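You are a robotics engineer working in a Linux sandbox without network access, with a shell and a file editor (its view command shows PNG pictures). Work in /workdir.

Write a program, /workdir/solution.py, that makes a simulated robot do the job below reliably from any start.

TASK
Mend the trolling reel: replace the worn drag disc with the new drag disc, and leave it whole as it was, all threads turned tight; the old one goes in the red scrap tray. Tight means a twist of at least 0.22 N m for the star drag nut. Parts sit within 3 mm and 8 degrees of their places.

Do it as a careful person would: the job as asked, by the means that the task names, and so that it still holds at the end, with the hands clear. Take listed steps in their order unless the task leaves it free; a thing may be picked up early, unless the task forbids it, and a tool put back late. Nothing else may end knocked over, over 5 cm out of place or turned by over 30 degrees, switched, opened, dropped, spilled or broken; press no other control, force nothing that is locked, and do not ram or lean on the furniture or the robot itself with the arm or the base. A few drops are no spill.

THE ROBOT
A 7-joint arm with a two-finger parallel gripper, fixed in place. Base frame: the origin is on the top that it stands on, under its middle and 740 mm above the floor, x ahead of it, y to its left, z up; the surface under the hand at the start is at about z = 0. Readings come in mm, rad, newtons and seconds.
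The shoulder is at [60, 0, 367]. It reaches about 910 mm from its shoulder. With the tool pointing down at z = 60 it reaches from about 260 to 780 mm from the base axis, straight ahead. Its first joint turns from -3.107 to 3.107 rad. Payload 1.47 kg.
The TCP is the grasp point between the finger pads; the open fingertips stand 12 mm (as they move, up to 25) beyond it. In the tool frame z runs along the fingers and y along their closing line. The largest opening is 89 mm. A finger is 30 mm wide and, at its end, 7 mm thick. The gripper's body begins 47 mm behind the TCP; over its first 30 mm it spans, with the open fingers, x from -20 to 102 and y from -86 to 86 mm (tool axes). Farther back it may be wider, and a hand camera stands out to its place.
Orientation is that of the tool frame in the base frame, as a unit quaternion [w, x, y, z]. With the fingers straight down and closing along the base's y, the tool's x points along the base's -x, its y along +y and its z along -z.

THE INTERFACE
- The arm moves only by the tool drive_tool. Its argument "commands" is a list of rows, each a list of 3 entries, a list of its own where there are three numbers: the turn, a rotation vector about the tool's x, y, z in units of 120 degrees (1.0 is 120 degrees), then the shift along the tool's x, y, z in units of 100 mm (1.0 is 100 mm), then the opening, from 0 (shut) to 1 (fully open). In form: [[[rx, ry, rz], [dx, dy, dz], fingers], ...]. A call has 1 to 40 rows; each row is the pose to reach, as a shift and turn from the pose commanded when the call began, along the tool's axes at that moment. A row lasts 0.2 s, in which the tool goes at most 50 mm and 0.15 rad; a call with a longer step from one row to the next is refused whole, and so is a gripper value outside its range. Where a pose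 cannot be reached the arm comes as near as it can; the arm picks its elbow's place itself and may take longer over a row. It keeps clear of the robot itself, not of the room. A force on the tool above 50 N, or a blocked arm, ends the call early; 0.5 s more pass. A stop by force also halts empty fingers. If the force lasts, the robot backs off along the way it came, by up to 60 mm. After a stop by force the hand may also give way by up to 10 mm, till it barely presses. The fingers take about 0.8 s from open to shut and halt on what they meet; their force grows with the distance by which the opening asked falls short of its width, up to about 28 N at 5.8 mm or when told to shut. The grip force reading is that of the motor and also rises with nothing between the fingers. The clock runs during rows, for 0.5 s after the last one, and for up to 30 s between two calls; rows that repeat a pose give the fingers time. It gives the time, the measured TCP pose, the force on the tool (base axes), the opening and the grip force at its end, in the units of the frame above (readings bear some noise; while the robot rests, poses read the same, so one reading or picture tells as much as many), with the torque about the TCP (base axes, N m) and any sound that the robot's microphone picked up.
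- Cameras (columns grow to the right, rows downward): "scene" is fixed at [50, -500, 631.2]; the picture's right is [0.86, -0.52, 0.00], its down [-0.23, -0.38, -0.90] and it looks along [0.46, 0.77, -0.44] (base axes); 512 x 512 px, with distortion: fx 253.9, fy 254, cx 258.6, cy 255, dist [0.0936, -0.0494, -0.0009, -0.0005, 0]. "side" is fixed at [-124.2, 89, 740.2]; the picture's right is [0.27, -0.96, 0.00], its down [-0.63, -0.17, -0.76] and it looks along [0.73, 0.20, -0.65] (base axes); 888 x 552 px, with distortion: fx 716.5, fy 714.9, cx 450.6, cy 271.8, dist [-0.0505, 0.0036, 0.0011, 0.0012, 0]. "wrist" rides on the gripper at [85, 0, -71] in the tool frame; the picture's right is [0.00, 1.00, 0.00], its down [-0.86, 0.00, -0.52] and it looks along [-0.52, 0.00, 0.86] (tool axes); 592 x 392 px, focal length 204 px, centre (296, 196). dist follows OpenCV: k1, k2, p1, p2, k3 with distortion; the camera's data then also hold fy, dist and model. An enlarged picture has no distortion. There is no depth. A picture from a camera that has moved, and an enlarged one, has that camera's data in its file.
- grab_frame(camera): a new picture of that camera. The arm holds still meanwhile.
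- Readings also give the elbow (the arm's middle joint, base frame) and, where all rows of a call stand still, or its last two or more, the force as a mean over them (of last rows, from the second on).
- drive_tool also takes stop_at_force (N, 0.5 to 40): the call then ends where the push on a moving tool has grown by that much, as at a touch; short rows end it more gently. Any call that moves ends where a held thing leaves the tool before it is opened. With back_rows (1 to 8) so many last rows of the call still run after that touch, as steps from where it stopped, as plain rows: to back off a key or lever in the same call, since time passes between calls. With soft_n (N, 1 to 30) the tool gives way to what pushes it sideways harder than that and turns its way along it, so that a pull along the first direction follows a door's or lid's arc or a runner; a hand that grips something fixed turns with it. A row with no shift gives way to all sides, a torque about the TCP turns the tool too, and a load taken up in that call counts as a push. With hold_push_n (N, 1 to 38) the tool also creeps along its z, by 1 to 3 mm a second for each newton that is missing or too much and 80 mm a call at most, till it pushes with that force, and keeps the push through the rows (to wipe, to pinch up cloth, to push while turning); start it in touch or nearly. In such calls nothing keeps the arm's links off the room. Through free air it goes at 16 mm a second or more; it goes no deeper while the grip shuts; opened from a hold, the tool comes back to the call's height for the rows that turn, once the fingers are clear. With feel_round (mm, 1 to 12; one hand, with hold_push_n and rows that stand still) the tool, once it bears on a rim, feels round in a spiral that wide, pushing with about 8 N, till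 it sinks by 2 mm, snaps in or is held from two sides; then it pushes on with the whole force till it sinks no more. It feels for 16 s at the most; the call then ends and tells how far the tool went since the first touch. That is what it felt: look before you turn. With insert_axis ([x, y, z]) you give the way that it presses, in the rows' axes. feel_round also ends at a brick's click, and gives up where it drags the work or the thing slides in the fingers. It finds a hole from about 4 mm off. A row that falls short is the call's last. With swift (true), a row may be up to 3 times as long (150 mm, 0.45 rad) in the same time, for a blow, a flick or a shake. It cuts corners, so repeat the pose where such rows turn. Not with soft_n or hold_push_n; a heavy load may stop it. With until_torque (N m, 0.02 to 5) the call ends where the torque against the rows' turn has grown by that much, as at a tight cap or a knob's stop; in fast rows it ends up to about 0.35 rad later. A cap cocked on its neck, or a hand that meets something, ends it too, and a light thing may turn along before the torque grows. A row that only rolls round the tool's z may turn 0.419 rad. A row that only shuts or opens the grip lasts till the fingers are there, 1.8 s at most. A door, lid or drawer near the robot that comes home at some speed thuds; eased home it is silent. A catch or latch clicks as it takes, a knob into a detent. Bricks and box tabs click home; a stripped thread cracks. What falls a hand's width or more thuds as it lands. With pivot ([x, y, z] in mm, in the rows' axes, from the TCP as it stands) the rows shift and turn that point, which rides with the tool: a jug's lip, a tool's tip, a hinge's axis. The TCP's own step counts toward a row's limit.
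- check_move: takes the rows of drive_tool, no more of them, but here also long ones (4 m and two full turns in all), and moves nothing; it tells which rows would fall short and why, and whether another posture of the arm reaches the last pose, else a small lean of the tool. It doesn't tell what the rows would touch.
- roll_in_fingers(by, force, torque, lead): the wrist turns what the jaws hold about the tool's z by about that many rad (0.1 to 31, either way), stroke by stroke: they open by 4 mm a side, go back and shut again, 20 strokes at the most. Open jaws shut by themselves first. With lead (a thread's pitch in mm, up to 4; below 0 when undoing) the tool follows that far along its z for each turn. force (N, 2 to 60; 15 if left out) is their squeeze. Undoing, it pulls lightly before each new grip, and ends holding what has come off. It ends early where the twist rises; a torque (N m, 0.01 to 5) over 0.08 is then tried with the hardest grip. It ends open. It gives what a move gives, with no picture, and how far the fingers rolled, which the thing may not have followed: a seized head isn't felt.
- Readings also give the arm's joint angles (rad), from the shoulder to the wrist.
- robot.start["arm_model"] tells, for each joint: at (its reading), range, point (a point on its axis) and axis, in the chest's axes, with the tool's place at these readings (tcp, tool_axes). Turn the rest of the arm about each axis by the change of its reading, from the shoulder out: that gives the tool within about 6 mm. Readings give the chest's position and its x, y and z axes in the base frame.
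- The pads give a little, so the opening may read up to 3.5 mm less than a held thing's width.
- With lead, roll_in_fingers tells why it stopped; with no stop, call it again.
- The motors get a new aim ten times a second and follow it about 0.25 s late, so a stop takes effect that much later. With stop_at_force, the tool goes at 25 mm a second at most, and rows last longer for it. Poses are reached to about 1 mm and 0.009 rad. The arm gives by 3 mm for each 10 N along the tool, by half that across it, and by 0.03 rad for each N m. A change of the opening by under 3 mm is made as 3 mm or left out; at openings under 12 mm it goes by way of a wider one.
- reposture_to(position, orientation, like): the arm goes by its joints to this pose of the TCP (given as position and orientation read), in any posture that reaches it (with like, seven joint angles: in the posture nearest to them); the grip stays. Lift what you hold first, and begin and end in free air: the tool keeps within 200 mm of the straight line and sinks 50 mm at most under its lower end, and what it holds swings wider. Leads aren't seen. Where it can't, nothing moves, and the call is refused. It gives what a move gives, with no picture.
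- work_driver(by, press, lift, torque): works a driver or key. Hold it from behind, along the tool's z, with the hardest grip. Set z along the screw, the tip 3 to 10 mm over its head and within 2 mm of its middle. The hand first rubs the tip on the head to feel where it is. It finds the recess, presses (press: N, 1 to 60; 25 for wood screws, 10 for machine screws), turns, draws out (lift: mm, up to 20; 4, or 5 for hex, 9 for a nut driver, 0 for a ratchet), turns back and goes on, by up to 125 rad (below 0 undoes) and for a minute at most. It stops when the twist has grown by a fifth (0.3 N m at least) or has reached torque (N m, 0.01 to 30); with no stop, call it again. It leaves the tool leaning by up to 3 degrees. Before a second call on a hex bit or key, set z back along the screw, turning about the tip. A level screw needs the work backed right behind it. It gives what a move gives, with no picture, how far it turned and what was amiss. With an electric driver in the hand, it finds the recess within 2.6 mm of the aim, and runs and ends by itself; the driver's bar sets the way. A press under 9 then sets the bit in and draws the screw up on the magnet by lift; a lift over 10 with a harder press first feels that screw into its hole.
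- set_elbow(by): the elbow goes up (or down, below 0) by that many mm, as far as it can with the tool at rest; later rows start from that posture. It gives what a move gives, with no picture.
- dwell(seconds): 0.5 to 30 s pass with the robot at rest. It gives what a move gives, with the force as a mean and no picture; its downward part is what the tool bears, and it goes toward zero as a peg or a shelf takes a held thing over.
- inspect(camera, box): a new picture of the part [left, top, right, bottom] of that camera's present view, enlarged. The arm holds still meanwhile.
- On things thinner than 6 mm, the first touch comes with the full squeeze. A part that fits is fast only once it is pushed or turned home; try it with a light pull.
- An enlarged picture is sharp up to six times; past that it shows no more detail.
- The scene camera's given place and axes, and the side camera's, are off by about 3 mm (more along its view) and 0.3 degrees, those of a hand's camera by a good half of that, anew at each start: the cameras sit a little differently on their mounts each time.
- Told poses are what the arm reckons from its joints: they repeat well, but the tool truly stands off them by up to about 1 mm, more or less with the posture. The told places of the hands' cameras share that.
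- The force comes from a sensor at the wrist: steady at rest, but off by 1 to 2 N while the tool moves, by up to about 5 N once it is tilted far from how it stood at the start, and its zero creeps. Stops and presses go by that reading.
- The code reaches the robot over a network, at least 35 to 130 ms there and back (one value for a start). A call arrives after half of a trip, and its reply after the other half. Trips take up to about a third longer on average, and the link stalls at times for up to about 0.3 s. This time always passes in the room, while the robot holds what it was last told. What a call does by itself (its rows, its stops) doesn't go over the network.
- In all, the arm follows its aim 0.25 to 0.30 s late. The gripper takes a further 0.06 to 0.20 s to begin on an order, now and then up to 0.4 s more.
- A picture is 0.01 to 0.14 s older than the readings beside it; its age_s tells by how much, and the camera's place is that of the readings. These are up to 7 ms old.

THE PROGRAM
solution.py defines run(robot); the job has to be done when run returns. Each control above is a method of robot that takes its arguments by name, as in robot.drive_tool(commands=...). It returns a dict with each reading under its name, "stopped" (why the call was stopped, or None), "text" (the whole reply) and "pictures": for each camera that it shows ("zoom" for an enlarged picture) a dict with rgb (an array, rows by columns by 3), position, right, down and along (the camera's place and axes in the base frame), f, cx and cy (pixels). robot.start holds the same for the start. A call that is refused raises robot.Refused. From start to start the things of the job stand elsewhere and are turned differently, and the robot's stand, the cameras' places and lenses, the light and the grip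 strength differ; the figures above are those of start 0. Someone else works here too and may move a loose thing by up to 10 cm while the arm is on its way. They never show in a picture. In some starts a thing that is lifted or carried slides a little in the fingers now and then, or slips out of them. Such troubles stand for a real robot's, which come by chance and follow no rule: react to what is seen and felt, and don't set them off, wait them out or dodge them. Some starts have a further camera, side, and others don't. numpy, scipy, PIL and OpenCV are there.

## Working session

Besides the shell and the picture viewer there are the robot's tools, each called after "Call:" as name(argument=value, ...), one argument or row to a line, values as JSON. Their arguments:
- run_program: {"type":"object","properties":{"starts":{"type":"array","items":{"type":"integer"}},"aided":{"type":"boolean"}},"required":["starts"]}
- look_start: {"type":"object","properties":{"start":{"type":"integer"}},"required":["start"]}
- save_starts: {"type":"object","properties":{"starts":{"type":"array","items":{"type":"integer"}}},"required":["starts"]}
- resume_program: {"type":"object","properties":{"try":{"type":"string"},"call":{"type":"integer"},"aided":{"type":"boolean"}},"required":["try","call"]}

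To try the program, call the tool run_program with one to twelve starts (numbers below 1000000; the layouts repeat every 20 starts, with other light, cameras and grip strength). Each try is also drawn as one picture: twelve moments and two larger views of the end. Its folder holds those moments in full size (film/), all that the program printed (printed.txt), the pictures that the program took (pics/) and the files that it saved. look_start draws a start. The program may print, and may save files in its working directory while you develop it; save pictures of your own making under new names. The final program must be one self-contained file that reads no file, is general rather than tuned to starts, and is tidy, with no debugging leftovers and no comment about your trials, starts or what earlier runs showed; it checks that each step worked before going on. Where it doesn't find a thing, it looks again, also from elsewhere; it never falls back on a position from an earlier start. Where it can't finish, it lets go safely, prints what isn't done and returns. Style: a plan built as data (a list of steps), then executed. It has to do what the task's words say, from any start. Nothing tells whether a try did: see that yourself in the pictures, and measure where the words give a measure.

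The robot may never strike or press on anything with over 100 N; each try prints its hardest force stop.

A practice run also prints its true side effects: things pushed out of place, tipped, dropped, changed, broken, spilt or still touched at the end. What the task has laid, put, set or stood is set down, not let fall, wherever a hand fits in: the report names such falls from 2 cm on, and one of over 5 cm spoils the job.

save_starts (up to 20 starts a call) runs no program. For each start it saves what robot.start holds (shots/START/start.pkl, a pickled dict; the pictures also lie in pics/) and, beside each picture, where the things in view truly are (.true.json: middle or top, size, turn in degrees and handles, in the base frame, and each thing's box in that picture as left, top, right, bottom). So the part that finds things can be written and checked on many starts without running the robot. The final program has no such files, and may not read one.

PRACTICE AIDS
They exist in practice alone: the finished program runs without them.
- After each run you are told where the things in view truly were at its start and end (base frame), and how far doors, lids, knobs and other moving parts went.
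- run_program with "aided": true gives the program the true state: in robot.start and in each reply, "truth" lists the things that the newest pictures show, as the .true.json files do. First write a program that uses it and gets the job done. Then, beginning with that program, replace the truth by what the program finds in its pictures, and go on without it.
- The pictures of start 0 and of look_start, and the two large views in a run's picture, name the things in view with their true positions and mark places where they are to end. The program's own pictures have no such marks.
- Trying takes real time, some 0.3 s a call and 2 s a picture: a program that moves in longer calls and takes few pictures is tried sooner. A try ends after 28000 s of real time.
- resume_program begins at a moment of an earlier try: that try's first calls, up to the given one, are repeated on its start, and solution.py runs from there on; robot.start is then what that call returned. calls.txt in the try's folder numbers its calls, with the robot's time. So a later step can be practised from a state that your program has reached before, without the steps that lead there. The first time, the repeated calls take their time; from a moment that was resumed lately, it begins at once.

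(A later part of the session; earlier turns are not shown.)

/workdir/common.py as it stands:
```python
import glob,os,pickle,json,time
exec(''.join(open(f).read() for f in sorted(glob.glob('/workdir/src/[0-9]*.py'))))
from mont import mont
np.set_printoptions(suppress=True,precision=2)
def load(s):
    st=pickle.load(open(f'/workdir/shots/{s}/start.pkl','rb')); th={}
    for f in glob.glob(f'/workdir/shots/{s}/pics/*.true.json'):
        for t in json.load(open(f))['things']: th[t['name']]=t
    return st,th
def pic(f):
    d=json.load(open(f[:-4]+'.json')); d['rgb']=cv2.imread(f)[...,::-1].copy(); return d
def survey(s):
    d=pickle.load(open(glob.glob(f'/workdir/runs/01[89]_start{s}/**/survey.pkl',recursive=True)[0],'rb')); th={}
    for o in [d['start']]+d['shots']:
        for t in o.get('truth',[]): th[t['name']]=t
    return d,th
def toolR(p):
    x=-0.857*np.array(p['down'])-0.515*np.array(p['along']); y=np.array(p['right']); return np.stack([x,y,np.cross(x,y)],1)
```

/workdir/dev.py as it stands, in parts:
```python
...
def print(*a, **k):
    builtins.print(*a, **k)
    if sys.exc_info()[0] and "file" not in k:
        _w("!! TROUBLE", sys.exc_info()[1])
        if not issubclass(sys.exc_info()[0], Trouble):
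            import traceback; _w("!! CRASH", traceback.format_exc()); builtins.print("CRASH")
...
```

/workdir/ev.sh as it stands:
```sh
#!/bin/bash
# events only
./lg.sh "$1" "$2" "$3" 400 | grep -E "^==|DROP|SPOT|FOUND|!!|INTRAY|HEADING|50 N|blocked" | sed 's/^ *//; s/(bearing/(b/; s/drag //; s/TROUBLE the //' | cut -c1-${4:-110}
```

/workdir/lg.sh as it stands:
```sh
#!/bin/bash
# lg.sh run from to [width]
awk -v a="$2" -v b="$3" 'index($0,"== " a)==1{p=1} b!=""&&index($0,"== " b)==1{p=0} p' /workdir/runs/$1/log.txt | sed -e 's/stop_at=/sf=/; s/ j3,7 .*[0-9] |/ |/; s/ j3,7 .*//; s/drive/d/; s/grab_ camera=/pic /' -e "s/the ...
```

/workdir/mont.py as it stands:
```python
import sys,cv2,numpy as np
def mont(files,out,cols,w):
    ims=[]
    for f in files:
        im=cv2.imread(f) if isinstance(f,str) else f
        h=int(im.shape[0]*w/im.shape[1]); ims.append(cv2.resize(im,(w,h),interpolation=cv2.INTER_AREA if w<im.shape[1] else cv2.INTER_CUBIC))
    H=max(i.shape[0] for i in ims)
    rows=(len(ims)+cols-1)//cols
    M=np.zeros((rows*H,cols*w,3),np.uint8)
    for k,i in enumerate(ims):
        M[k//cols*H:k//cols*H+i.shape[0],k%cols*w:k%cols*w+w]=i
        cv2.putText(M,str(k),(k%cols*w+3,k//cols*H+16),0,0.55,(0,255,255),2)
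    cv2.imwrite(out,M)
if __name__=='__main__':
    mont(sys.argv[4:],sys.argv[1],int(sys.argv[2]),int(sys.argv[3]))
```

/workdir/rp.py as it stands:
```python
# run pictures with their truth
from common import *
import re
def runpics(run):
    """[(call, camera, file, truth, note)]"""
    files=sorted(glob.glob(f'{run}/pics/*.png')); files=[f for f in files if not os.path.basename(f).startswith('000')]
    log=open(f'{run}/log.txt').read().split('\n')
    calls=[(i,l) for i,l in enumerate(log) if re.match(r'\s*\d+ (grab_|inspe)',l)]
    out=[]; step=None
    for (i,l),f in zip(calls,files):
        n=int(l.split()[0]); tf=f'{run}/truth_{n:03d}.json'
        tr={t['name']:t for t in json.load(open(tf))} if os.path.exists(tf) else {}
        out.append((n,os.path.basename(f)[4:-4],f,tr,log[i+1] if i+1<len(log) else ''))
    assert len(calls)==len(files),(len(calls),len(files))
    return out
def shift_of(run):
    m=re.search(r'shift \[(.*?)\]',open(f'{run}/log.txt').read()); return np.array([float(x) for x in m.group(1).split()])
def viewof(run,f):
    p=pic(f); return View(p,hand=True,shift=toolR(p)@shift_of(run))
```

Call:
run_program(
  starts=[192,193,194,195,196,197,198,199,176,177,178,179],
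  aided=true,
)

```text
start 192: the program ran to its end; ended at 840 s after 393 calls; force stops 0; side effects: none; picture: runs/043_start192/film.png
truly, at the start (base frame, mm): new drag disc middle [512.0, 275.0, 17.0], turned -29.0 degrees; reel spool middle [330.0, 285.0, 63.0], turned 0.0 degrees; pressure ring middle [330.0, 285.0, 82.0], turned 0.0 degrees; spacer sleeve middle [330.0, 285.0, 93.0], turned 0.0 degrees; star drag nut middle [330.0, 285.0, 107.0], turned 0.0 degrees; spindle cap middle [330.0, 285.0, 127.0], turned 0.0 degrees; red scrap tray inside top [635.0, 281.0, 4.0], turned -8.0 degrees; peg stand middle [512.0, 275.0, 12.0], turned -29.0 degrees
truly, at the end (base frame, mm): new drag disc middle [330.0, 285.0, 37.0], turned -69.0 degrees; reel spool middle [330.0, 285.0, 63.0], turned 1.0 degrees; pressure ring middle [330.0, 285.0, 82.0], turned 116.0 degrees; spacer sleeve middle [330.0, 285.0, 93.0], turned 0.0 degrees; star drag nut middle [316.0, 201.0, 7.0], turned 57.0 degrees; spindle cap middle [427.0, 142.0, 8.0], turned 121.0 degrees; worn drag disc middle [634.0, 286.0, 7.0], turned 123.0 degrees; red scrap tray inside top [635.0, 281.0, 4.0], turned -8.0 degrees; peg stand middle [512.0, 275.0, 12.0], turned -29.0 degrees; leaflet middle [263.0, 494.0, 133.0], turned 3.0 degrees; red scrap tray middle [635.0, 281.0, 11.0], turned -8.0 degrees
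take off the cap: the spindle cap slipped out of the fingers
fit the pressure ring: the fingers shut on 0 mm, not on the pressure ring
fit the pressure ring: the pressure ring slipped out of the fingers
fit the pressure ring: the fingers shut on 10 mm, not on the pressure ring
fit the pressure ring: the fingers shut on 10 mm, not on the pressure ring
fit the pressure ring: the fingers shut on 0 mm, not on the pressure ring
fit the pressure ring: the pressure ring is not to be seen
screw the nut tight: the star drag nut slipped out of the fingers
screw the nut tight: the fingers shut on 0 mm, not on the star drag nut
screw the nut tight: the fingers shut on 0 mm, not on the star drag nut
screw the nut tight: the fingers shut on 0 mm, not on the star drag nut
screw the nut tight: the fingers shut on 0 mm, not on the star drag nut
screw the nut tight: the fingers shut on 0 mm, not on the star drag nut
screw the nut tight: the fingers shut on 0 mm, not on the star drag nut
Not done: screw the nut tight; push on the cap; move the hand clear

start 193: the program ran to its end; ended at 795 s after 380 calls; force stops 0; side effects: none; picture: runs/043_start193/film.png
truly, at the start (base frame, mm): new drag disc middle [487.0, 164.0, 17.0], turned 36.0 degrees; reel spool middle [330.0, 235.0, 63.0], turned 0.0 degrees; pressure ring middle [330.0, 235.0, 82.0], turned 0.0 degrees; spacer sleeve middle [330.0, 235.0, 93.0], turned 0.0 degrees; star drag nut middle [330.0, 235.0, 107.0], turned 0.0 degrees; spindle cap middle [330.0, 235.0, 127.0], turned 0.0 degrees; red scrap tray inside top [709.0, 217.0, 4.0], turned 31.0 degrees; peg stand middle [487.0, 164.0, 12.0], turned 36.0 degrees; red scrap tray middle [709.0, 217.0, 11.0], turned 31.0 degrees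; leaflet middle [419.0, 447.0, 133.0], turned -8.0 degrees
truly, at the end (base frame, mm): reel spool middle [330.0, 235.0, 63.0], turned 0.0 degrees; pressure ring middle [330.0, 235.0, 82.0], turned 0.0 degrees; spacer sleeve middle [330.0, 235.0, 93.0], turned 0.0 degrees; star drag nut middle [330.0, 235.0, 107.0], turned 179.0 degrees; spindle cap middle [330.0, 235.0, 127.0], turned 0.0 degrees; worn drag disc middle [710.0, 216.0, 7.0], turned -11.0 degrees; red scrap tray inside top [709.0, 217.0, 4.0], turned 31.0 degrees; leaflet middle [419.0, 447.0, 133.0], turned -8.0 degrees; peg stand middle [487.0, 164.0, 12.0], turned 36.0 degrees
take off the nut: the star drag nut slipped out of the fingers
fit the pressure ring: the pressure ring slipped out of the fingers
screw the nut tight: the nut slid past its thread, so it is upside down
The reel is mended.

start 194: the program ran to its end; ended at 328 s after 167 calls; force stops 0; side effects: none; picture: runs/043_start194/film.png
truly, at the start (base frame, mm): new drag disc middle [551.0, -446.0, 17.0], turned -33.0 degrees; reel spool middle [435.0, -315.0, 63.0], turned -45.0 degrees; pressure ring middle [435.0, -315.0, 82.0], turned -45.0 degrees; spacer sleeve middle [435.0, -315.0, 93.0], turned -45.0 degrees; star drag nut middle [435.0, -315.0, 107.0], turned -45.0 degrees; spindle cap middle [435.0, -315.0, 127.0], turned -45.0 degrees; red scrap tray inside top [435.0, -517.0, 4.0], turned -78.0 degrees
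truly, at the end (base frame, mm): new drag disc middle [465.0, -348.0, 33.0], turned -150.0 degrees; reel spool middle [195.0, -450.0, 23.0], turned -73.0 degrees; pressure ring middle [308.0, -482.0, 4.0], turned -63.0 degrees; spacer sleeve middle [267.0, -259.0, 7.0], turned -51.0 degrees; star drag nut middle [252.0, -347.0, 7.0], turned -1.0 degrees; spindle cap middle [292.0, -410.0, 8.0], turned -60.0 degrees; worn drag disc middle [438.0, -517.0, 7.0], turned 35.0 degrees; red scrap tray inside top [435.0, -517.0, 4.0], turned -78.0 degrees; leaflet middle [517.0, -77.0, 133.0], turned -39.0 degrees; peg stand middle [551.0, -446.0, 12.0], turned -33.0 degrees; red scrap tray middle [435.0, -517.0, 11.0], turned -78.0 degrees
fit the new disc: the new drag disc slipped out of the fingers
fit the new disc: the new drag disc is out of reach
fit the new disc: the new drag disc is out of reach
fit the new disc: the new drag disc is out of reach
fit the new disc: the new drag disc is out of reach
fit the new disc: the new drag disc is out of reach
fit the new disc: the new drag disc is out of reach
Not done: fit the new disc; fit the spool; turn the spool as it was; fit the pressure ring; fit the sleeve; screw the nut tight; push on the cap; move the hand clear

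start 195: the program ran to its end; ended at 651 s after 322 calls; force stops 0; side effects: none; picture: runs/043_start195/film.png
truly, at the start (base frame, mm): new drag disc middle [455.0, 239.0, 17.0], turned -21.0 degrees; reel spool middle [280.0, 285.0, 63.0], turned 0.0 degrees; pressure ring middle [280.0, 285.0, 82.0], turned 0.0 degrees; spacer sleeve middle [280.0, 285.0, 93.0], turned 0.0 degrees; star drag nut middle [280.0, 285.0, 107.0], turned 0.0 degrees; spindle cap middle [280.0, 285.0, 127.0], turned 0.0 degrees; red scrap tray inside top [623.0, 312.0, 4.0], turned -33.0 degrees; peg stand middle [455.0, 239.0, 12.0], turned -21.0 degrees; red scrap tray middle [623.0, 312.0, 11.0], turned -33.0 degrees
truly, at the end (base frame, mm): new drag disc middle [280.0, 285.0, 37.0], turned 121.0 degrees; reel spool middle [280.0, 285.0, 63.0], turned 0.0 degrees; pressure ring middle [280.0, 285.0, 82.0], turned 0.0 degrees; spacer sleeve middle [280.0, 285.0, 93.0], turned 0.0 degrees; star drag nut middle [280.0, 285.0, 107.0], turned 44.0 degrees; spindle cap middle [280.0, 285.0, 127.0], turned -1.0 degrees; worn drag disc middle [623.0, 313.0, 7.0], turned 21.0 degrees; red scrap tray inside top [623.0, 312.0, 4.0], turned -33.0 degrees; leaflet middle [180.0, 497.0, 133.0], turned 2.0 degrees; peg stand middle [454.0, 238.0, 12.0], turned -21.0 degrees
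put the worn disc in the tray: the worn drag disc slipped out of the fingers
The reel is mended.

start 196: the program ran to its end; ended at 1027 s after 520 calls; force stops 0; side effects: none; picture: runs/043_start196/film.png
truly, at the start (base frame, mm): new drag disc middle [493.0, 345.0, 17.0], turned 28.0 degrees; reel spool middle [330.0, 285.0, 63.0], turned 0.0 degrees; pressure ring middle [330.0, 285.0, 82.0], turned 0.0 degrees; spacer sleeve middle [330.0, 285.0, 93.0], turned 0.0 degrees; star drag nut middle [330.0, 285.0, 107.0], turned 0.0 degrees; spindle cap middle [330.0, 285.0, 127.0], turned 0.0 degrees; red scrap tray inside top [685.0, 317.0, 4.0], turned -22.0 degrees; leaflet middle [282.0, 555.0, 133.0], turned -2.0 degrees
truly, at the end (base frame, mm): new drag disc middle [330.0, 285.0, 37.0], turned 83.0 degrees; reel spool middle [330.0, 285.0, 63.0], turned 0.0 degrees; pressure ring middle [330.0, 285.0, 82.0], turned 0.0 degrees; spacer sleeve middle [330.0, 285.0, 93.0], turned 19.0 degrees; star drag nut middle [330.0, 285.0, 107.0], turned 155.0 degrees; spindle cap middle [330.0, 285.0, 127.0], turned 77.0 degrees; worn drag disc middle [686.0, 320.0, 7.0], turned 52.0 degrees; red scrap tray inside top [685.0, 317.0, 4.0], turned -22.0 degrees; peg stand middle [492.0, 346.0, 12.0], turned 28.0 degrees; leaflet middle [282.0, 555.0, 133.0], turned -2.0 degrees
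take off the nut: the star drag nut slipped out of the fingers
take off the sleeve: the spacer sleeve slipped out of the fingers
take off the spool: the reel spool slipped out of the fingers
fit the new disc: the new drag disc slipped out of the fingers
fit the sleeve: the spacer sleeve slipped out of the fingers
screw the nut tight: the star drag nut slipped out of the fingers
screw the nut tight: the nut slid past its thread, so it is upside down
The reel is mended.

start 197: the program ran to its end; ended at 769 s after 392 calls; force stops 0; side effects: none; picture: runs/043_start197/film.png
truly, at the start (base frame, mm): new drag disc middle [518.0, 211.0, 17.0], turned 4.0 degrees; reel spool middle [330.0, 285.0, 63.0], turned 0.0 degrees; pressure ring middle [330.0, 285.0, 82.0], turned 0.0 degrees; spacer sleeve middle [330.0, 285.0, 93.0], turned 0.0 degrees; star drag nut middle [330.0, 285.0, 107.0], turned 0.0 degrees; spindle cap middle [330.0, 285.0, 127.0], turned 0.0 degrees; red scrap tray inside top [639.0, 233.0, 4.0], turned -8.0 degrees; peg stand middle [518.0, 211.0, 12.0], turned 4.0 degrees; red scrap tray middle [639.0, 233.0, 11.0], turned -8.0 degrees
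truly, at the end (base frame, mm): new drag disc middle [330.0, 285.0, 37.0], turned -67.0 degrees; reel spool middle [330.0, 285.0, 63.0], turned 0.0 degrees; pressure ring middle [330.0, 285.0, 82.0], turned 78.0 degrees; spacer sleeve middle [330.0, 285.0, 93.0], turned 0.0 degrees; star drag nut middle [330.0, 285.0, 107.0], turned 56.0 degrees; spindle cap middle [330.0, 285.0, 127.0], turned -11.0 degrees; worn drag disc middle [639.0, 237.0, 7.0], turned 111.0 degrees; red scrap tray inside top [639.0, 233.0, 4.0], turned -8.0 degrees; leaflet middle [423.0, 511.0, 133.0], turned -13.0 degrees; peg stand middle [518.0, 211.0, 12.0], turned 4.0 degrees; red scrap tray middle [639.0, 233.0, 11.0], turned -8.0 degrees
take off the spool: the reel spool slipped out of the fingers
fit the pressure ring: the pressure ring slipped out of the fingers
fit the pressure ring: the fingers shut on 10 mm, not on the pressure ring
fit the pressure ring: the fingers shut on 10 mm, not on the pressure ring
push on the cap: the spindle cap slipped out of the fingers
push on the cap: the fingers shut on 0 mm, not on the spindle cap
The reel is mended.

start 198: the program ran to its end; ended at 368 s after 178 calls; force stops 0; side effects: reel cap on the floor; picture: runs/043_start198/film.png
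truly, at the start (base frame, mm): new drag disc middle [567.0, 274.0, 17.0], turned 8.0 degrees; reel spool middle [380.0, 285.0, 63.0], turned 0.0 degrees; pressure ring middle [380.0, 285.0, 82.0], turned 0.0 degrees; spacer sleeve middle [380.0, 285.0, 93.0], turned 0.0 degrees; star drag nut middle [380.0, 285.0, 107.0], turned 0.0 degrees; spindle cap middle [380.0, 285.0, 127.0], turned 0.0 degrees; red scrap tray inside top [702.0, 189.0, 4.0], turned 29.0 degrees; leaflet middle [354.0, 538.0, 133.0], turned 4.0 degrees; peg stand middle [567.0, 274.0, 12.0], turned 8.0 degrees
truly, at the end (base frame, mm): new drag disc middle [567.0, 274.0, 17.0], turned 8.0 degrees; reel spool middle [380.0, 285.0, 63.0], turned 0.0 degrees; pressure ring middle [380.0, 285.0, 82.0], turned 0.0 degrees; spacer sleeve middle [380.0, 285.0, 93.0], turned 0.0 degrees; star drag nut middle [380.0, 285.0, 107.0], turned 0.0 degrees; spindle cap middle [599.0, -806.0, -732.0], turned -4.0 degrees; red scrap tray inside top [702.0, 189.0, 4.0], turned 29.0 degrees; red scrap tray middle [702.0, 189.0, 11.0], turned 29.0 degrees; peg stand middle [567.0, 274.0, 12.0], turned 8.0 degrees
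take off the cap: the spindle cap slipped out of the fingers
take off the cap: the spindle cap is not to be seen
take off the cap: the spindle cap is not to be seen
take off the cap: the spindle cap is not to be seen
take off the cap: the spindle cap is not to be seen
take off the cap: the spindle cap is not to be seen
take off the cap: the spindle cap is not to be seen
Not done: take off the cap; take off the nut; take off the sleeve; take off the pressure ring; take off the spool; take off the worn disc; put the worn disc in the tray; fit the new disc; fit the spool; turn the spool as it was; fit the pressure ring; fit the sleeve; screw the nut tight; push on the cap; move the hand clear

start 199: the program ran to its end; ended at 711 s after 348 calls; force stops 0; side effects: none; picture: runs/043_start199/film.png
truly, at the start (base frame, mm): new drag disc middle [425.0, 168.0, 17.0], turned 36.0 degrees; reel spool middle [280.0, 235.0, 63.0], turned 0.0 degrees; pressure ring middle [280.0, 235.0, 82.0], turned 0.0 degrees; spacer sleeve middle [280.0, 235.0, 93.0], turned 0.0 degrees; star drag nut middle [280.0, 235.0, 107.0], turned 0.0 degrees; spindle cap middle [280.0, 235.0, 127.0], turned 0.0 degrees; red scrap tray inside top [644.0, 207.0, 4.0], turned -3.0 degrees; peg stand middle [425.0, 168.0, 12.0], turned 36.0 degrees; red scrap tray middle [644.0, 207.0, 11.0], turned -3.0 degrees
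truly, at the end (base frame, mm): new drag disc middle [280.0, 235.0, 37.0], turned -77.0 degrees; reel spool middle [280.0, 235.0, 63.0], turned -2.0 degrees; pressure ring middle [280.0, 235.0, 82.0], turned 0.0 degrees; spacer sleeve middle [280.0, 235.0, 93.0], turned -160.0 degrees; star drag nut middle [280.0, 235.0, 107.0], turned 51.0 degrees; spindle cap middle [280.0, 235.0, 127.0], turned 20.0 degrees; worn drag disc middle [645.0, 208.0, 7.0], turned 136.0 degrees; red scrap tray inside top [644.0, 207.0, 4.0], turned -3.0 degrees; leaflet middle [341.0, 455.0, 133.0], turned -1.0 degrees; peg stand middle [425.0, 168.0, 12.0], turned 36.0 degrees
take off the cap: the spindle cap slipped out of the fingers
take off the sleeve: the spacer sleeve slipped out of the fingers
put the worn disc in the tray: the worn drag disc slipped out of the fingers
screw the nut tight: the nut slid past its thread, so it is upside down
screw the nut tight: the star drag nut sticks
The reel is mended.

start 176: the program ran to its end; ended at 959 s after 477 calls; force stops 0; side effects: none; picture: runs/043_start176/film.png
truly, at the start (base frame, mm): new drag disc middle [493.0, 345.0, 17.0], turned 28.0 degrees; reel spool middle [330.0, 285.0, 63.0], turned 0.0 degrees; pressure ring middle [330.0, 285.0, 82.0], turned 0.0 degrees; spacer sleeve middle [330.0, 285.0, 93.0], turned 0.0 degrees; star drag nut middle [330.0, 285.0, 107.0], turned 0.0 degrees; spindle cap middle [330.0, 285.0, 127.0], turned 0.0 degrees; red scrap tray inside top [685.0, 317.0, 4.0], turned -22.0 degrees
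truly, at the end (base frame, mm): new drag disc middle [331.0, 285.0, 37.0], turned 144.0 degrees; reel spool middle [330.0, 285.0, 63.0], turned 0.0 degrees; pressure ring middle [330.0, 285.0, 82.0], turned -24.0 degrees; spacer sleeve middle [331.0, 285.0, 93.0], turned -1.0 degrees; star drag nut middle [330.0, 285.0, 107.0], turned 41.0 degrees; spindle cap middle [330.0, 285.0, 127.0], turned 94.0 degrees; worn drag disc middle [686.0, 321.0, 7.0], turned 51.0 degrees; red scrap tray inside top [685.0, 317.0, 4.0], turned -22.0 degrees; peg stand middle [492.0, 347.0, 12.0], turned 27.0 degrees; leaflet middle [282.0, 555.0, 133.0], turned -2.0 degrees
take off the cap: the spindle cap slipped out of the fingers
fit the new disc: the new drag disc slipped out of the fingers
fit the spool: the reel spool slipped out of the fingers
fit the spool: the fingers shut on 0 mm, not on the reel spool
fit the spool: the reel spool slipped out of the fingers
fit the pressure ring: the pressure ring slipped out of the fingers
push on the cap: the spindle cap slipped out of the fingers
The reel is mended.

start 177: the program ran to its end; ended at 949 s after 449 calls; force stops 0; side effects: none; picture: runs/043_start177/film.png
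truly, at the start (base frame, mm): new drag disc middle [518.0, 211.0, 17.0], turned 4.0 degrees; reel spool middle [330.0, 285.0, 63.0], turned 0.0 degrees; pressure ring middle [330.0, 285.0, 82.0], turned 0.0 degrees; spacer sleeve middle [330.0, 285.0, 93.0], turned 0.0 degrees; star drag nut middle [330.0, 285.0, 107.0], turned 0.0 degrees; spindle cap middle [330.0, 285.0, 127.0], turned 0.0 degrees; red scrap tray inside top [639.0, 233.0, 4.0], turned -8.0 degrees; leaflet middle [423.0, 511.0, 133.0], turned -13.0 degrees; peg stand middle [518.0, 211.0, 12.0], turned 4.0 degrees
truly, at the end (base frame, mm): 
take off the sleeve: the spacer sleeve slipped out of the fingers
take off the sleeve: the fingers shut on 14 mm, not on the spacer sleeve
put the worn disc in the tray: the worn drag disc slipped out of the fingers
fit the new disc: the new drag disc slipped out of the fingers
fit the new disc: the fingers shut on 0 mm, not on the new drag disc
fit the sleeve: the spacer sleeve slipped out of the fingers
The reel is mended.

start 178: the program ran to its end; ended at 777 s after 328 calls; force stops 0; side effects: reel sleeve on the floor; picture: runs/043_start178/film.png
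truly, at the start (base frame, mm): new drag disc middle [567.0, 274.0, 17.0], turned 8.0 degrees; reel spool middle [380.0, 285.0, 63.0], turned 0.0 degrees; pressure ring middle [380.0, 285.0, 82.0], turned 0.0 degrees; spacer sleeve middle [380.0, 285.0, 93.0], turned 0.0 degrees; star drag nut middle [380.0, 285.0, 107.0], turned 0.0 degrees; spindle cap middle [380.0, 285.0, 127.0], turned 0.0 degrees; red scrap tray inside top [702.0, 189.0, 4.0], turned 29.0 degrees; leaflet middle [354.0, 538.0, 133.0], turned 4.0 degrees
truly, at the end (base frame, mm): new drag disc middle [567.0, 274.0, 17.0], turned 8.0 degrees; reel spool middle [380.0, 285.0, 63.0], turned 0.0 degrees; pressure ring middle [380.0, 285.0, 82.0], turned 0.0 degrees; spacer sleeve middle [528.0, -498.0, -731.0], turned -74.0 degrees; star drag nut middle [348.0, 101.0, 7.0], turned 80.0 degrees; spindle cap middle [476.0, 140.0, 8.0], turned 18.0 degrees; red scrap tray inside top [702.0, 189.0, 4.0], turned 29.0 degrees; red scrap tray middle [702.0, 189.0, 11.0], turned 29.0 degrees; peg stand middle [567.0, 274.0, 12.0], turned 8.0 degrees
take off the sleeve: the spacer sleeve slipped out of the fingers
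take off the sleeve: the spacer sleeve is not to be seen
take off the sleeve: the spacer sleeve is not to be seen
take off the sleeve: the spacer sleeve is not to be seen
take off the sleeve: the spacer sleeve is not to be seen
take off the sleeve: the spacer sleeve is not to be seen
take off the sleeve: the spacer sleeve is not to be seen
Not done: take off the sleeve; take off the pressure ring; take off the spool; take off the worn disc; put the worn disc in the tray; fit the new disc; fit the spool; turn the spool as it was; fit the pressure ring; fit the sleeve; screw the nut tight; push on the cap; move the hand clear

start 179: the program ran to its end; ended at 871 s after 412 calls; force stops 0; side effects: none; picture: runs/043_start179/film.png
truly, at the start (base frame, mm): new drag disc middle [425.0, 168.0, 17.0], turned 36.0 degrees; reel spool middle [280.0, 235.0, 63.0], turned 0.0 degrees; pressure ring middle [280.0, 235.0, 82.0], turned 0.0 degrees; spacer sleeve middle [280.0, 235.0, 93.0], turned 0.0 degrees; star drag nut middle [280.0, 235.0, 107.0], turned 0.0 degrees; spindle cap middle [280.0, 235.0, 127.0], turned 0.0 degrees; red scrap tray inside top [644.0, 207.0, 4.0], turned -3.0 degrees; leaflet middle [341.0, 455.0, 133.0], turned -1.0 degrees
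truly, at the end (base frame, mm): new drag disc middle [280.0, 235.0, 37.0], turned -5.0 degrees; reel spool middle [280.0, 235.0, 63.0], turned 1.0 degrees; pressure ring middle [280.0, 235.0, 82.0], turned 0.0 degrees; spacer sleeve middle [280.0, 235.0, 93.0], turned 0.0 degrees; star drag nut middle [280.0, 235.0, 107.0], turned -66.0 degrees; spindle cap middle [280.0, 235.0, 127.0], turned -22.0 degrees; worn drag disc middle [646.0, 209.0, 7.0], turned 128.0 degrees; red scrap tray inside top [645.0, 207.0, 4.0], turned -3.0 degrees; leaflet middle [341.0, 455.0, 133.0], turned -1.0 degrees; peg stand middle [425.0, 168.0, 12.0], turned 36.0 degrees
take off the cap: the spindle cap slipped out of the fingers
take off the nut: the star drag nut slipped out of the fingers
take off the pressure ring: the pressure ring slipped out of the fingers
fit the pressure ring: the pressure ring slipped out of the fingers
screw the nut tight: the nut slid past its thread, so it is upside down
The reel is mended.
```

```bash
cd /workdir; ./ev.sh 043_start192 "fit the pressure" "" 120 | head -120
```

```text
== fit the pressure ring
SPOT pressure ring 2.01 (array([489., 109.]), 0.0, 0)
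FOUND pressure ring [489.  109.2] foot 0.0 turn 0 posture 0
HEADING 14 (b 14) [ 0.   0.  22.1]
!! fingers shut on 0 mm, not on the pressure ring
SPOT pressure ring 0.03 (array([506.,  99.]), 0.0, 0)
SPOT pressure ring 1.90 (array([415.,  67.]), 0.0, 0)
SPOT pressure ring 1.96 (array([417.,  67.]), 0.0, 0)
FOUND pressure ring [416.5  67.5] foot 0.0 turn 0 posture 0
HEADING -4 (b 11) [ 0.   0.  22.1]
DROP pressure ring at [329. 285. 171.] spindle [329. 285.]
!! pressure ring slipped out of the fingers
!! fingers shut on 10 mm, not on the pressure ring
!! fingers shut on 10 mm, not on the pressure ring
SPOT pressure ring 0.16 (array([317., 286.]), 66, 0)
SPOT pressure ring 1.52 (array([371., 209.]), 18.0, 0)
SPOT pressure ring 2.02 (array([371., 203.]), 18.0, 0)
FOUND pressure ring [371.  203.4] foot 18.0 turn 0 posture 0
HEADING -57 (b 33) [ 0.   0.  22.1]
!! fingers shut on 0 mm, not on the pressure ring
SPOT pressure ring 0.35 (array([370., 191.]), 0.0, 1)
SPOT pressure ring 1.02 (array([317., 287.]), 66, 1)
SPOT pressure ring 0.20 (array([325., 271.]), 66, 1)
SPOT pressure ring 0.71 (array([325., 355.]), 18.0, 1)
SPOT pressure ring 0.50 (array([417., 281.]), 0.0, 0)
SPOT pressure ring 1.12 (array([419., 405.]), 0.0, 1)
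SPOT pressure ring 0.47 (array([447., 414.]), 0.0, 1)
SPOT pressure ring 1.11 (array([419., 405.]), 0.0, 1)
SPOT pressure ring 0.49 (array([428., 408.]), 0.0, 1)
SPOT pressure ring 1.06 (array([325., 299.]), 66, 1)
SPOT pressure ring 0.39 (array([326., 271.]), 66, 1)
SPOT pressure ring 0.99 (array([419., 405.]), 0.0, 1)
SPOT pressure ring 0.47 (array([447., 414.]), 0.0, 1)
SPOT pressure ring 0.95 (array([415., 285.]), 0.0, 0)
SPOT pressure ring 0.45 (array([417., 284.]), 0.0, 0)
SPOT pressure ring 0.98 (array([339., 353.]), 0.0, 1)
SPOT pressure ring 0.69 (array([336., 356.]), 0.0, 1)
SPOT pressure ring 0.76 (array([151., 389.]), 0.0, 1)
SPOT pressure ring 1.22 (array([311., 309.]), 66, 1)
SPOT pressure ring 0.27 (array([287., 310.]), 66, 1)
!! pressure ring is not to be seen
SPOT pressure ring 2.00 (array([371., 202.]), 18.0, 0)
FOUND pressure ring [370.9 202.8] foot 18.0 turn 0 posture 0
HEADING -87 (b 33) [ 0.   0.  22.1]
HEADING 14 (b 14) [ 0.   0.  22.1]
SPOT pressure ring 2.01 (array([490., 110.]), 0.0, 0)
FOUND pressure ring [490.3 109.9] foot 0.0 turn 0 posture 0
HEADING 14 (b 14) [ 0.   0.  22.1]
== fit the sleeve
SPOT spacer sleeve 2.12 (array([480., 182.]), 0.0, 0)
FOUND spacer sleeve [480.1 181.4] foot 0.0 turn 0 posture 0
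HEADING 23 (b 23) [ 0.   0.  20.3]
== screw the nut tight
SPOT star nut 3.37 (array([361., 102.]), 0.0, 0)
FOUND star nut [360.8 102. ] foot 0.0 turn 20 posture 0
HEADING 20 (b 19) [ 0.   0.  18.5]
DROP star nut at [348. 175. 170.] spindle [329. 285.]
!! star nut slipped out of the fingers
SPOT star nut 0.45 (array([330., 196.]), 18.0, 1)
SPOT star nut 2.48 (array([314., 202.]), 0.0, 0)
SPOT star nut 2.91 (array([314., 201.]), 0.0, 0)
FOUND star nut [314.3 201.2] foot 0.0 turn -4 posture 0
HEADING -64 (b 38) [-7.   0.  18.5]
!! fingers shut on 0 mm, not on the star nut
SPOT star nut 2.96 (array([314., 201.]), 0.0, 0)
FOUND star nut [314.4 201.4] foot 0.0 turn -4 posture 0
HEADING -64 (b 38) [-7.   0.  18.5]
!! fingers shut on 0 mm, not on the star nut
SPOT star nut 2.85 (array([314., 201.]), 0.0, 0)
FOUND star nut [314.8 201.2] foot 0.0 turn -4 posture 0
HEADING -64 (b 38) [-7.   0.  18.5]
!! fingers shut on 0 mm, not on the star nut
SPOT star nut 2.89 (array([315., 201.]), 0.0, 0)
FOUND star nut [314.5 200.9] foot 0.0 turn -4 posture 0
HEADING -64 (b 38) [-7.   0.  18.5]
!! fingers shut on 0 mm, not on the star nut
SPOT star nut 3.01 (array([314., 201.]), 0.0, 0)
FOUND star nut [314.6 201.1] foot 0.0 turn -4 posture 0
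HEADING -64 (b 38) [-7.   0.  18.5]
!! fingers shut on 0 mm, not on the star nut
SPOT star nut 2.99 (array([315., 201.]), 0.0, 0)
FOUND star nut [314.5 201.3] foot 0.0 turn -4 posture 0
HEADING -64 (b 38) [-7.   0.  18.5]
!! fingers shut on 0 mm, not on the star nut
```

```bash
cd /workdir; ./lg.sh 043_start192 "screw the nut" "" 200 | sed -n 18,52p | cut -c1-150; ./lg.sh 043_start192 "fit the pressure" "" 200 | sed -n 16,60p | cut -c1-150; python3 - <<'E'
from rp import *
from mont import mont
import cv2
P=runpics('runs/043_start192')
ims=[]
for n,cam,f,tr,nx in P:
    if cam=='wrist' and ('star drag nut 2.9' in nx or 'pressure ring 2.02' in nx): ims.append(f)
mont(ims[:2],'v/m.png',2,750)
E
```

```text
 335 d7  t706 p[286.1,205.7,165.2] F[-0.9,0.3,0.2] Tz-0.02 w88.9
 336 pic wrist | new  [330,285,37] y-69 t0; spool [330,285,63] y1 t0; ring [330,285,82] y116 t0; sleeve [330,285,93] y0 t0; nut [316,201,7] y57 t0; ca
   SPOT star drag nut 0.45 (array([330., 196.]), 18.0, 1)
 337 d13  t710 p[348.3,175.7,269.4] F[-0.8,0.4,0.3] Tz-0.02 w88.9
 338 pic wrist | new  [330,285,37] y-69 t0; spool [330,285,63] y1 t0; ring [330,285,82] y116 t0; sleeve [330,285,93] y0 t0; nut [316,201,7] y57 t0; ca
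   SPOT star drag nut 2.48 (array([314., 202.]), 0.0, 0)
 339 d9  t713 p[247.7,223.9,164.5] F[-1.0,0.2,0.1] Tz0.00 w88.9
 340 pic wrist | new  [330,285,37] y-69 t0; spool [330,285,63] y1 t0; ring [330,285,82] y116 t0; sleeve [330,285,93] y0 t0; nut [316,201,7] y57 t0; ca
   SPOT star drag nut 2.91 (array([314., 201.]), 0.0, 0)
   FOUND star drag nut [314.3 201.2] foot 0.0 turn -4 posture 0
   HEADING -64 (bearing 38) [-7.   0.  18.5]
 341 d8  t716 p[318.0,195.0,165.2] F[-1.1,0.1,0.0] Tz-0.01 w55.9
 342 d36 sf=4 t723 p[317.9,195.4,39.6] F[-0.7,0.3,0.1] Tz-0.01 w55.9 | stop 30: force; [line]
 343 d1 sf=10 t724 p[317.7,195.0,40.4] F[-0.8,0.3,0.0] Tz-0.01 w55.9
 344 d1  t725 p[317.7,194.9,40.3] F[-1.0,0.4,0.1] Tz-0.01 w0.0
!! TROUBLE the fingers shut on 0 mm, not on the star drag nut
 345 pic wrist | new  [330,285,37] y-69 t0; spool [330,285,63] y1 t0; ring [330,285,82] y116 t0; sleeve [330,285,93] y0 t0; nut [316,201,7] y57 t0; ca
 346 d1  t727 p[317.8,194.9,40.7] F[-0.9,0.1,0.2] Tz-0.01 w14.1
 347 d25 sf=15 t732 p[318.0,195.1,165.2] F[-0.8,0.1,-0.1] Tz-0.02 w14.1
 348 d8  t734 p[248.2,223.7,164.5] F[-0.6,0.0,0.2] Tz-0.01 w88.9
 349 pic wrist | new  [330,285,37] y-69 t0; spool [330,285,63] y1 t0; ring [330,285,82] y116 t0; sleeve [330,285,93] y0 t0; nut [316,201,7] y57 t0; ca
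   SPOT star drag nut 2.96 (array([314., 201.]), 0.0, 0)
   FOUND star drag nut [314.4 201.4] foot 0.0 turn -4 posture 0
   HEADING -64 (bearing 38) [-7.   0.  18.5]
 350 d8  t738 p[317.6,194.9,165.2] F[-0.8,0.4,0.3] Tz-0.01 w55.5
 351 d36 sf=4 t744 p[317.9,194.6,39.8] F[-1.3,-0.2,1.2] Tz-0.01 w55.5 | stop 30: force; [line]
 352 d1 sf=10 t745 p[318.0,195.0,40.6] F[-0.7,0.2,0.1] Tz-0.01 w55.5
 353 d1  t746 p[317.9,194.8,40.4] F[-0.7,0.3,0.1] Tz-0.01 w0.0
!! TROUBLE the fingers shut on 0 mm, not on the star drag nut
 354 pic wrist | new  [330,285,37] y-69 t0; spool [330,285,63] y1 t0; ring [330,285,82] y116 t0; sleeve [330,285,93] y0 t0; nut [316,201,7] y57 t0; ca
 355 d1  t748 p[317.9,194.8,40.4] F[-0.8,0.5,0.0] Tz-0.01 w14.1
 356 d25 sf=15 t754 p[317.5,195.3,164.8] F[-1.0,0.1,-0.2] Tz-0.02 w14.1
 357 d8  t756 p[248.4,223.4,165.0] F[-0.9,0.4,-0.3] Tz-0.02 w88.9
 358 pic wrist | new  [330,285,37] y-69 t0; spool [330,285,63] y1 t0; ring [330,285,82] y116 t0; sleeve [330,285,93] y0 t0; nut [316,201,7] y57 t0; ca
   SPOT star drag nut 2.85 (array([314., 201.]), 0.0, 0)
   SPOT pressure ring 0.03 (array([506.,  99.]), 0.0, 0)
 199 d7  t412 p[488.6,109.4,269.4] F[-0.7,-0.2,-0.2] Tz0.00 w88.9
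 200 pic wrist | new  [330,285,37] y-69 t0; spool [330,285,63] y1 t0; ring [418,67,4] y14 t0; sleeve [482,181,7] y23 t0; nut [362,102,7] y79 t0; cap [
   SPOT pressure ring 1.90 (array([415.,  67.]), 0.0, 0)
 201 d6  t414 p[360.7,23.2,165.3] F[-0.4,-0.3,0.2] Tz-0.01 w88.9
 202 pic wrist | new  [330,285,37] y-69 t0; spool [330,285,63] y1 t0; ring [418,67,4] y14 t0; sleeve [482,181,7] y23 t0; nut [362,102,7] y79 t0; cap [
   SPOT pressure ring 1.96 (array([417.,  67.]), 0.0, 0)
   FOUND pressure ring [416.5  67.5] foot 0.0 turn 0 posture 0
   HEADING -4 (bearing 11) [ 0.   0.  22.1]
 203 d12  t418 p[416.3,67.1,54.7] F[-0.6,0.0,0.2] Tz-0.01 w44.8
 204 d9 sf=4 t420 p[416.3,67.5,26.1] F[-0.5,0.0,0.3] Tz0.00 w44.8
 205 d1  t421 p[416.4,67.2,25.9] F[-0.7,0.1,0.8] Tz-0.01 w31.9
 206 d3 sf=10 t422 p[416.2,67.6,41.0] F[-0.8,0.0,-0.4] Tz0.00 w31.9
   DROP pressure ring at [329. 285. 171.] spindle [329. 285.]
 207 d11  t426 p[329.1,285.5,171.2] F[-0.6,0.3,0.3] Tz-0.01 w42.9 | heard: thud
 208 d1  t427 p[329.2,285.3,171.1] F[-0.7,0.3,0.1] Tz-0.01 w0.0
 209 d1  t428 p[329.2,285.3,171.1] F[-0.6,0.3,0.2] Tz-0.01 w0.0
!! TROUBLE the pressure ring slipped out of the fingers
 210 pic wrist | new  [330,285,37] y-69 t0; spool [330,285,63] y1 t0; ring [371,202,4] y37 t0; sleeve [482,181,7] y23 t0; nut [362,102,7] y79 t0; cap 
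 211 d1  t429 p[329.2,285.3,171.1] F[-0.8,0.3,0.1] Tz-0.01 w14.1
 212 d2  t430 p[329.5,284.2,164.6] F[-0.8,0.3,0.2] Tz0.00 w44.8
 213 d16 sf=4 t434 p[329.9,284.3,103.8] F[-0.5,0.3,0.0] Tz0.00 w44.8
 214 d1  t436 p[329.8,284.0,103.7] F[-0.6,-0.2,0.3] Tz0.19 w9.9
!! TROUBLE the fingers shut on 10 mm, not on the pressure ring
 215 pic wrist | new  [330,285,37] y-69 t0; spool [330,285,63] y1 t0; ring [371,202,4] y37 t0; sleeve [482,181,7] y23 t0; nut [362,102,7] y79 t0; cap 
 216 d1  t437 p[329.8,284.3,103.8] F[-0.9,0.2,-0.1] Tz-0.01 w23.6
 217 d13 sf=15 t440 p[329.8,285.0,164.6] F[-0.5,0.2,0.1] Tz-0.01 w23.6
 218 d2  t442 p[329.8,285.0,164.5] F[-0.4,0.2,0.1] Tz-0.01 w44.8
 219 d16 sf=4 t446 p[329.6,284.7,104.2] F[-0.8,0.3,0.2] Tz-0.02 w44.8
 220 d1  t447 p[329.6,284.2,104.1] F[-1.0,-2.7,2.2] Tz0.01 w9.9
!! TROUBLE the fingers shut on 10 mm, not on the pressure ring
 221 pic wrist | new  [330,285,37] y-69 t0; spool [330,285,63] y1 t0; ring [371,202,4] y37 t0; sleeve [482,181,7] y23 t0; nut [362,102,7] y79 t0; cap 
 222 d1  t448 p[329.6,284.3,104.1] F[-0.6,0.4,0.4] Tz-0.02 w23.6
 223 d13 sf=15 t452 p[329.3,284.8,164.9] F[-0.8,0.0,0.2] Tz-0.01 w23.6
 224 d8  t454 p[281.8,233.8,165.0] F[-0.5,0.2,0.1] Tz-0.03 w88.9
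 225 pic wrist | new  [330,285,37] y-69 t0; spool [330,285,63] y1 t0; ring [371,202,4] y37 t0; sleeve [482,181,7] y23 t0; nut [362,102,7] y79 t0; cap 
   SPOT pressure ring 0.16 (array([317., 286.]), 66, 0)
 226 d7  t456 p[329.7,285.1,269.2] F[-0.7,0.0,0.6] Tz-0.01 w88.9
 227 pic wrist | new  [330,285,37] y-69 t0; spool [330,285,63] y1 t0; ring [371,202,4] y37 t0; sleeve [482,181,7] y23 t0; nut [362,102,7] y79 t0; cap 
   SPOT pressure ring 1.52 (array([371., 209.]), 18.0, 0)
 228 d5  t459 p[312.8,169.8,164.8] F[-0.6,0.2,0.1] Tz-0.01 w88.9
 229 pic wrist | new  [330,285,37] y-69 t0; spool [330,285,63] y1 t0; ring [371,202,4] y37 t0; sleeve [482,181,7] y23 t0; nut [362,102,7] y79 t0; cap 
   SPOT pressure ring 2.02 (array([371., 203.]), 18.0, 0)
   FOUND pressure ring [371.  203.4] foot 18.0 turn 0 posture 0
   HEADING -57 (bearing 33) [ 0.   0.  22.1]
```

View /workdir/v/m.png

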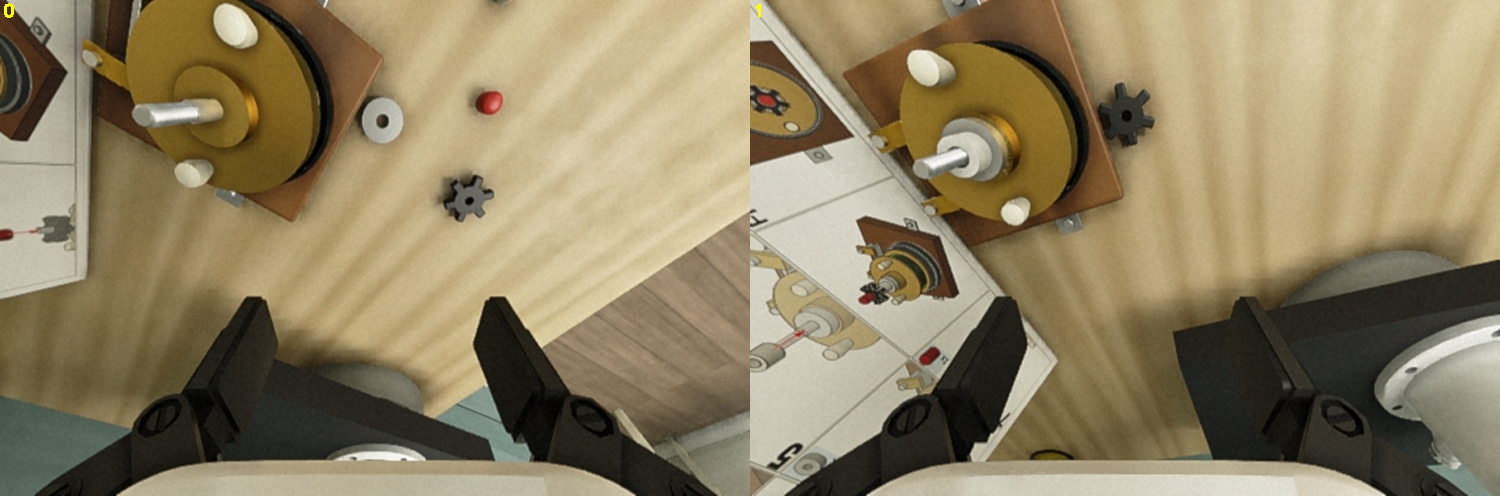

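```bash
cd /workdir; ./ev.sh 043_start194 "fit the new" "" 120 | head -14; python3 - <<'E'
from rp import *
from mont import mont
import cv2
P=runpics('runs/043_start194')
print(P[-1][3]['new drag disc'])
mont([P[-2][2],P[-1][2]],'v/m.png',2,750)
E
```

```text
== fit the new disc
SPOT new disc 1.72 (array([ 551., -446.]), 14.0, 0)
FOUND new disc [ 551.4 -445.7] foot 14.0 turn 0 posture 0
HEADING 78 (b -42) [ 5.6  0.  18.2]
HEADING -70 (b -40) [ 5.6  0.  18.2]
DROP new disc at [ 454. -336.  166.] spindle [ 436. -314.]
!! new disc slipped out of the fingers
SPOT new disc 2.05 (array([ 465., -348.]), 18.0, 0)
FOUND new disc [ 465.9 -345.6] foot 18.0 turn 0 posture 0
!! new disc is out of reach
SPOT new disc 2.27 (array([ 465., -348.]), 18.0, 0)
FOUND new disc [ 465.3 -345.4] foot 18.0 turn 0 posture 0
!! new disc is out of reach
SPOT new disc 2.26 (array([ 464., -347.]), 18.0, 0)
{'name': 'new drag disc', 'centre': [465.0, -348.0, 33.0], 'size': [48.0, 46.0, 6.0], 'yaw': -150.0, 'tilt': 15, 'foot_top_z': [23.0, 43.0]}
```

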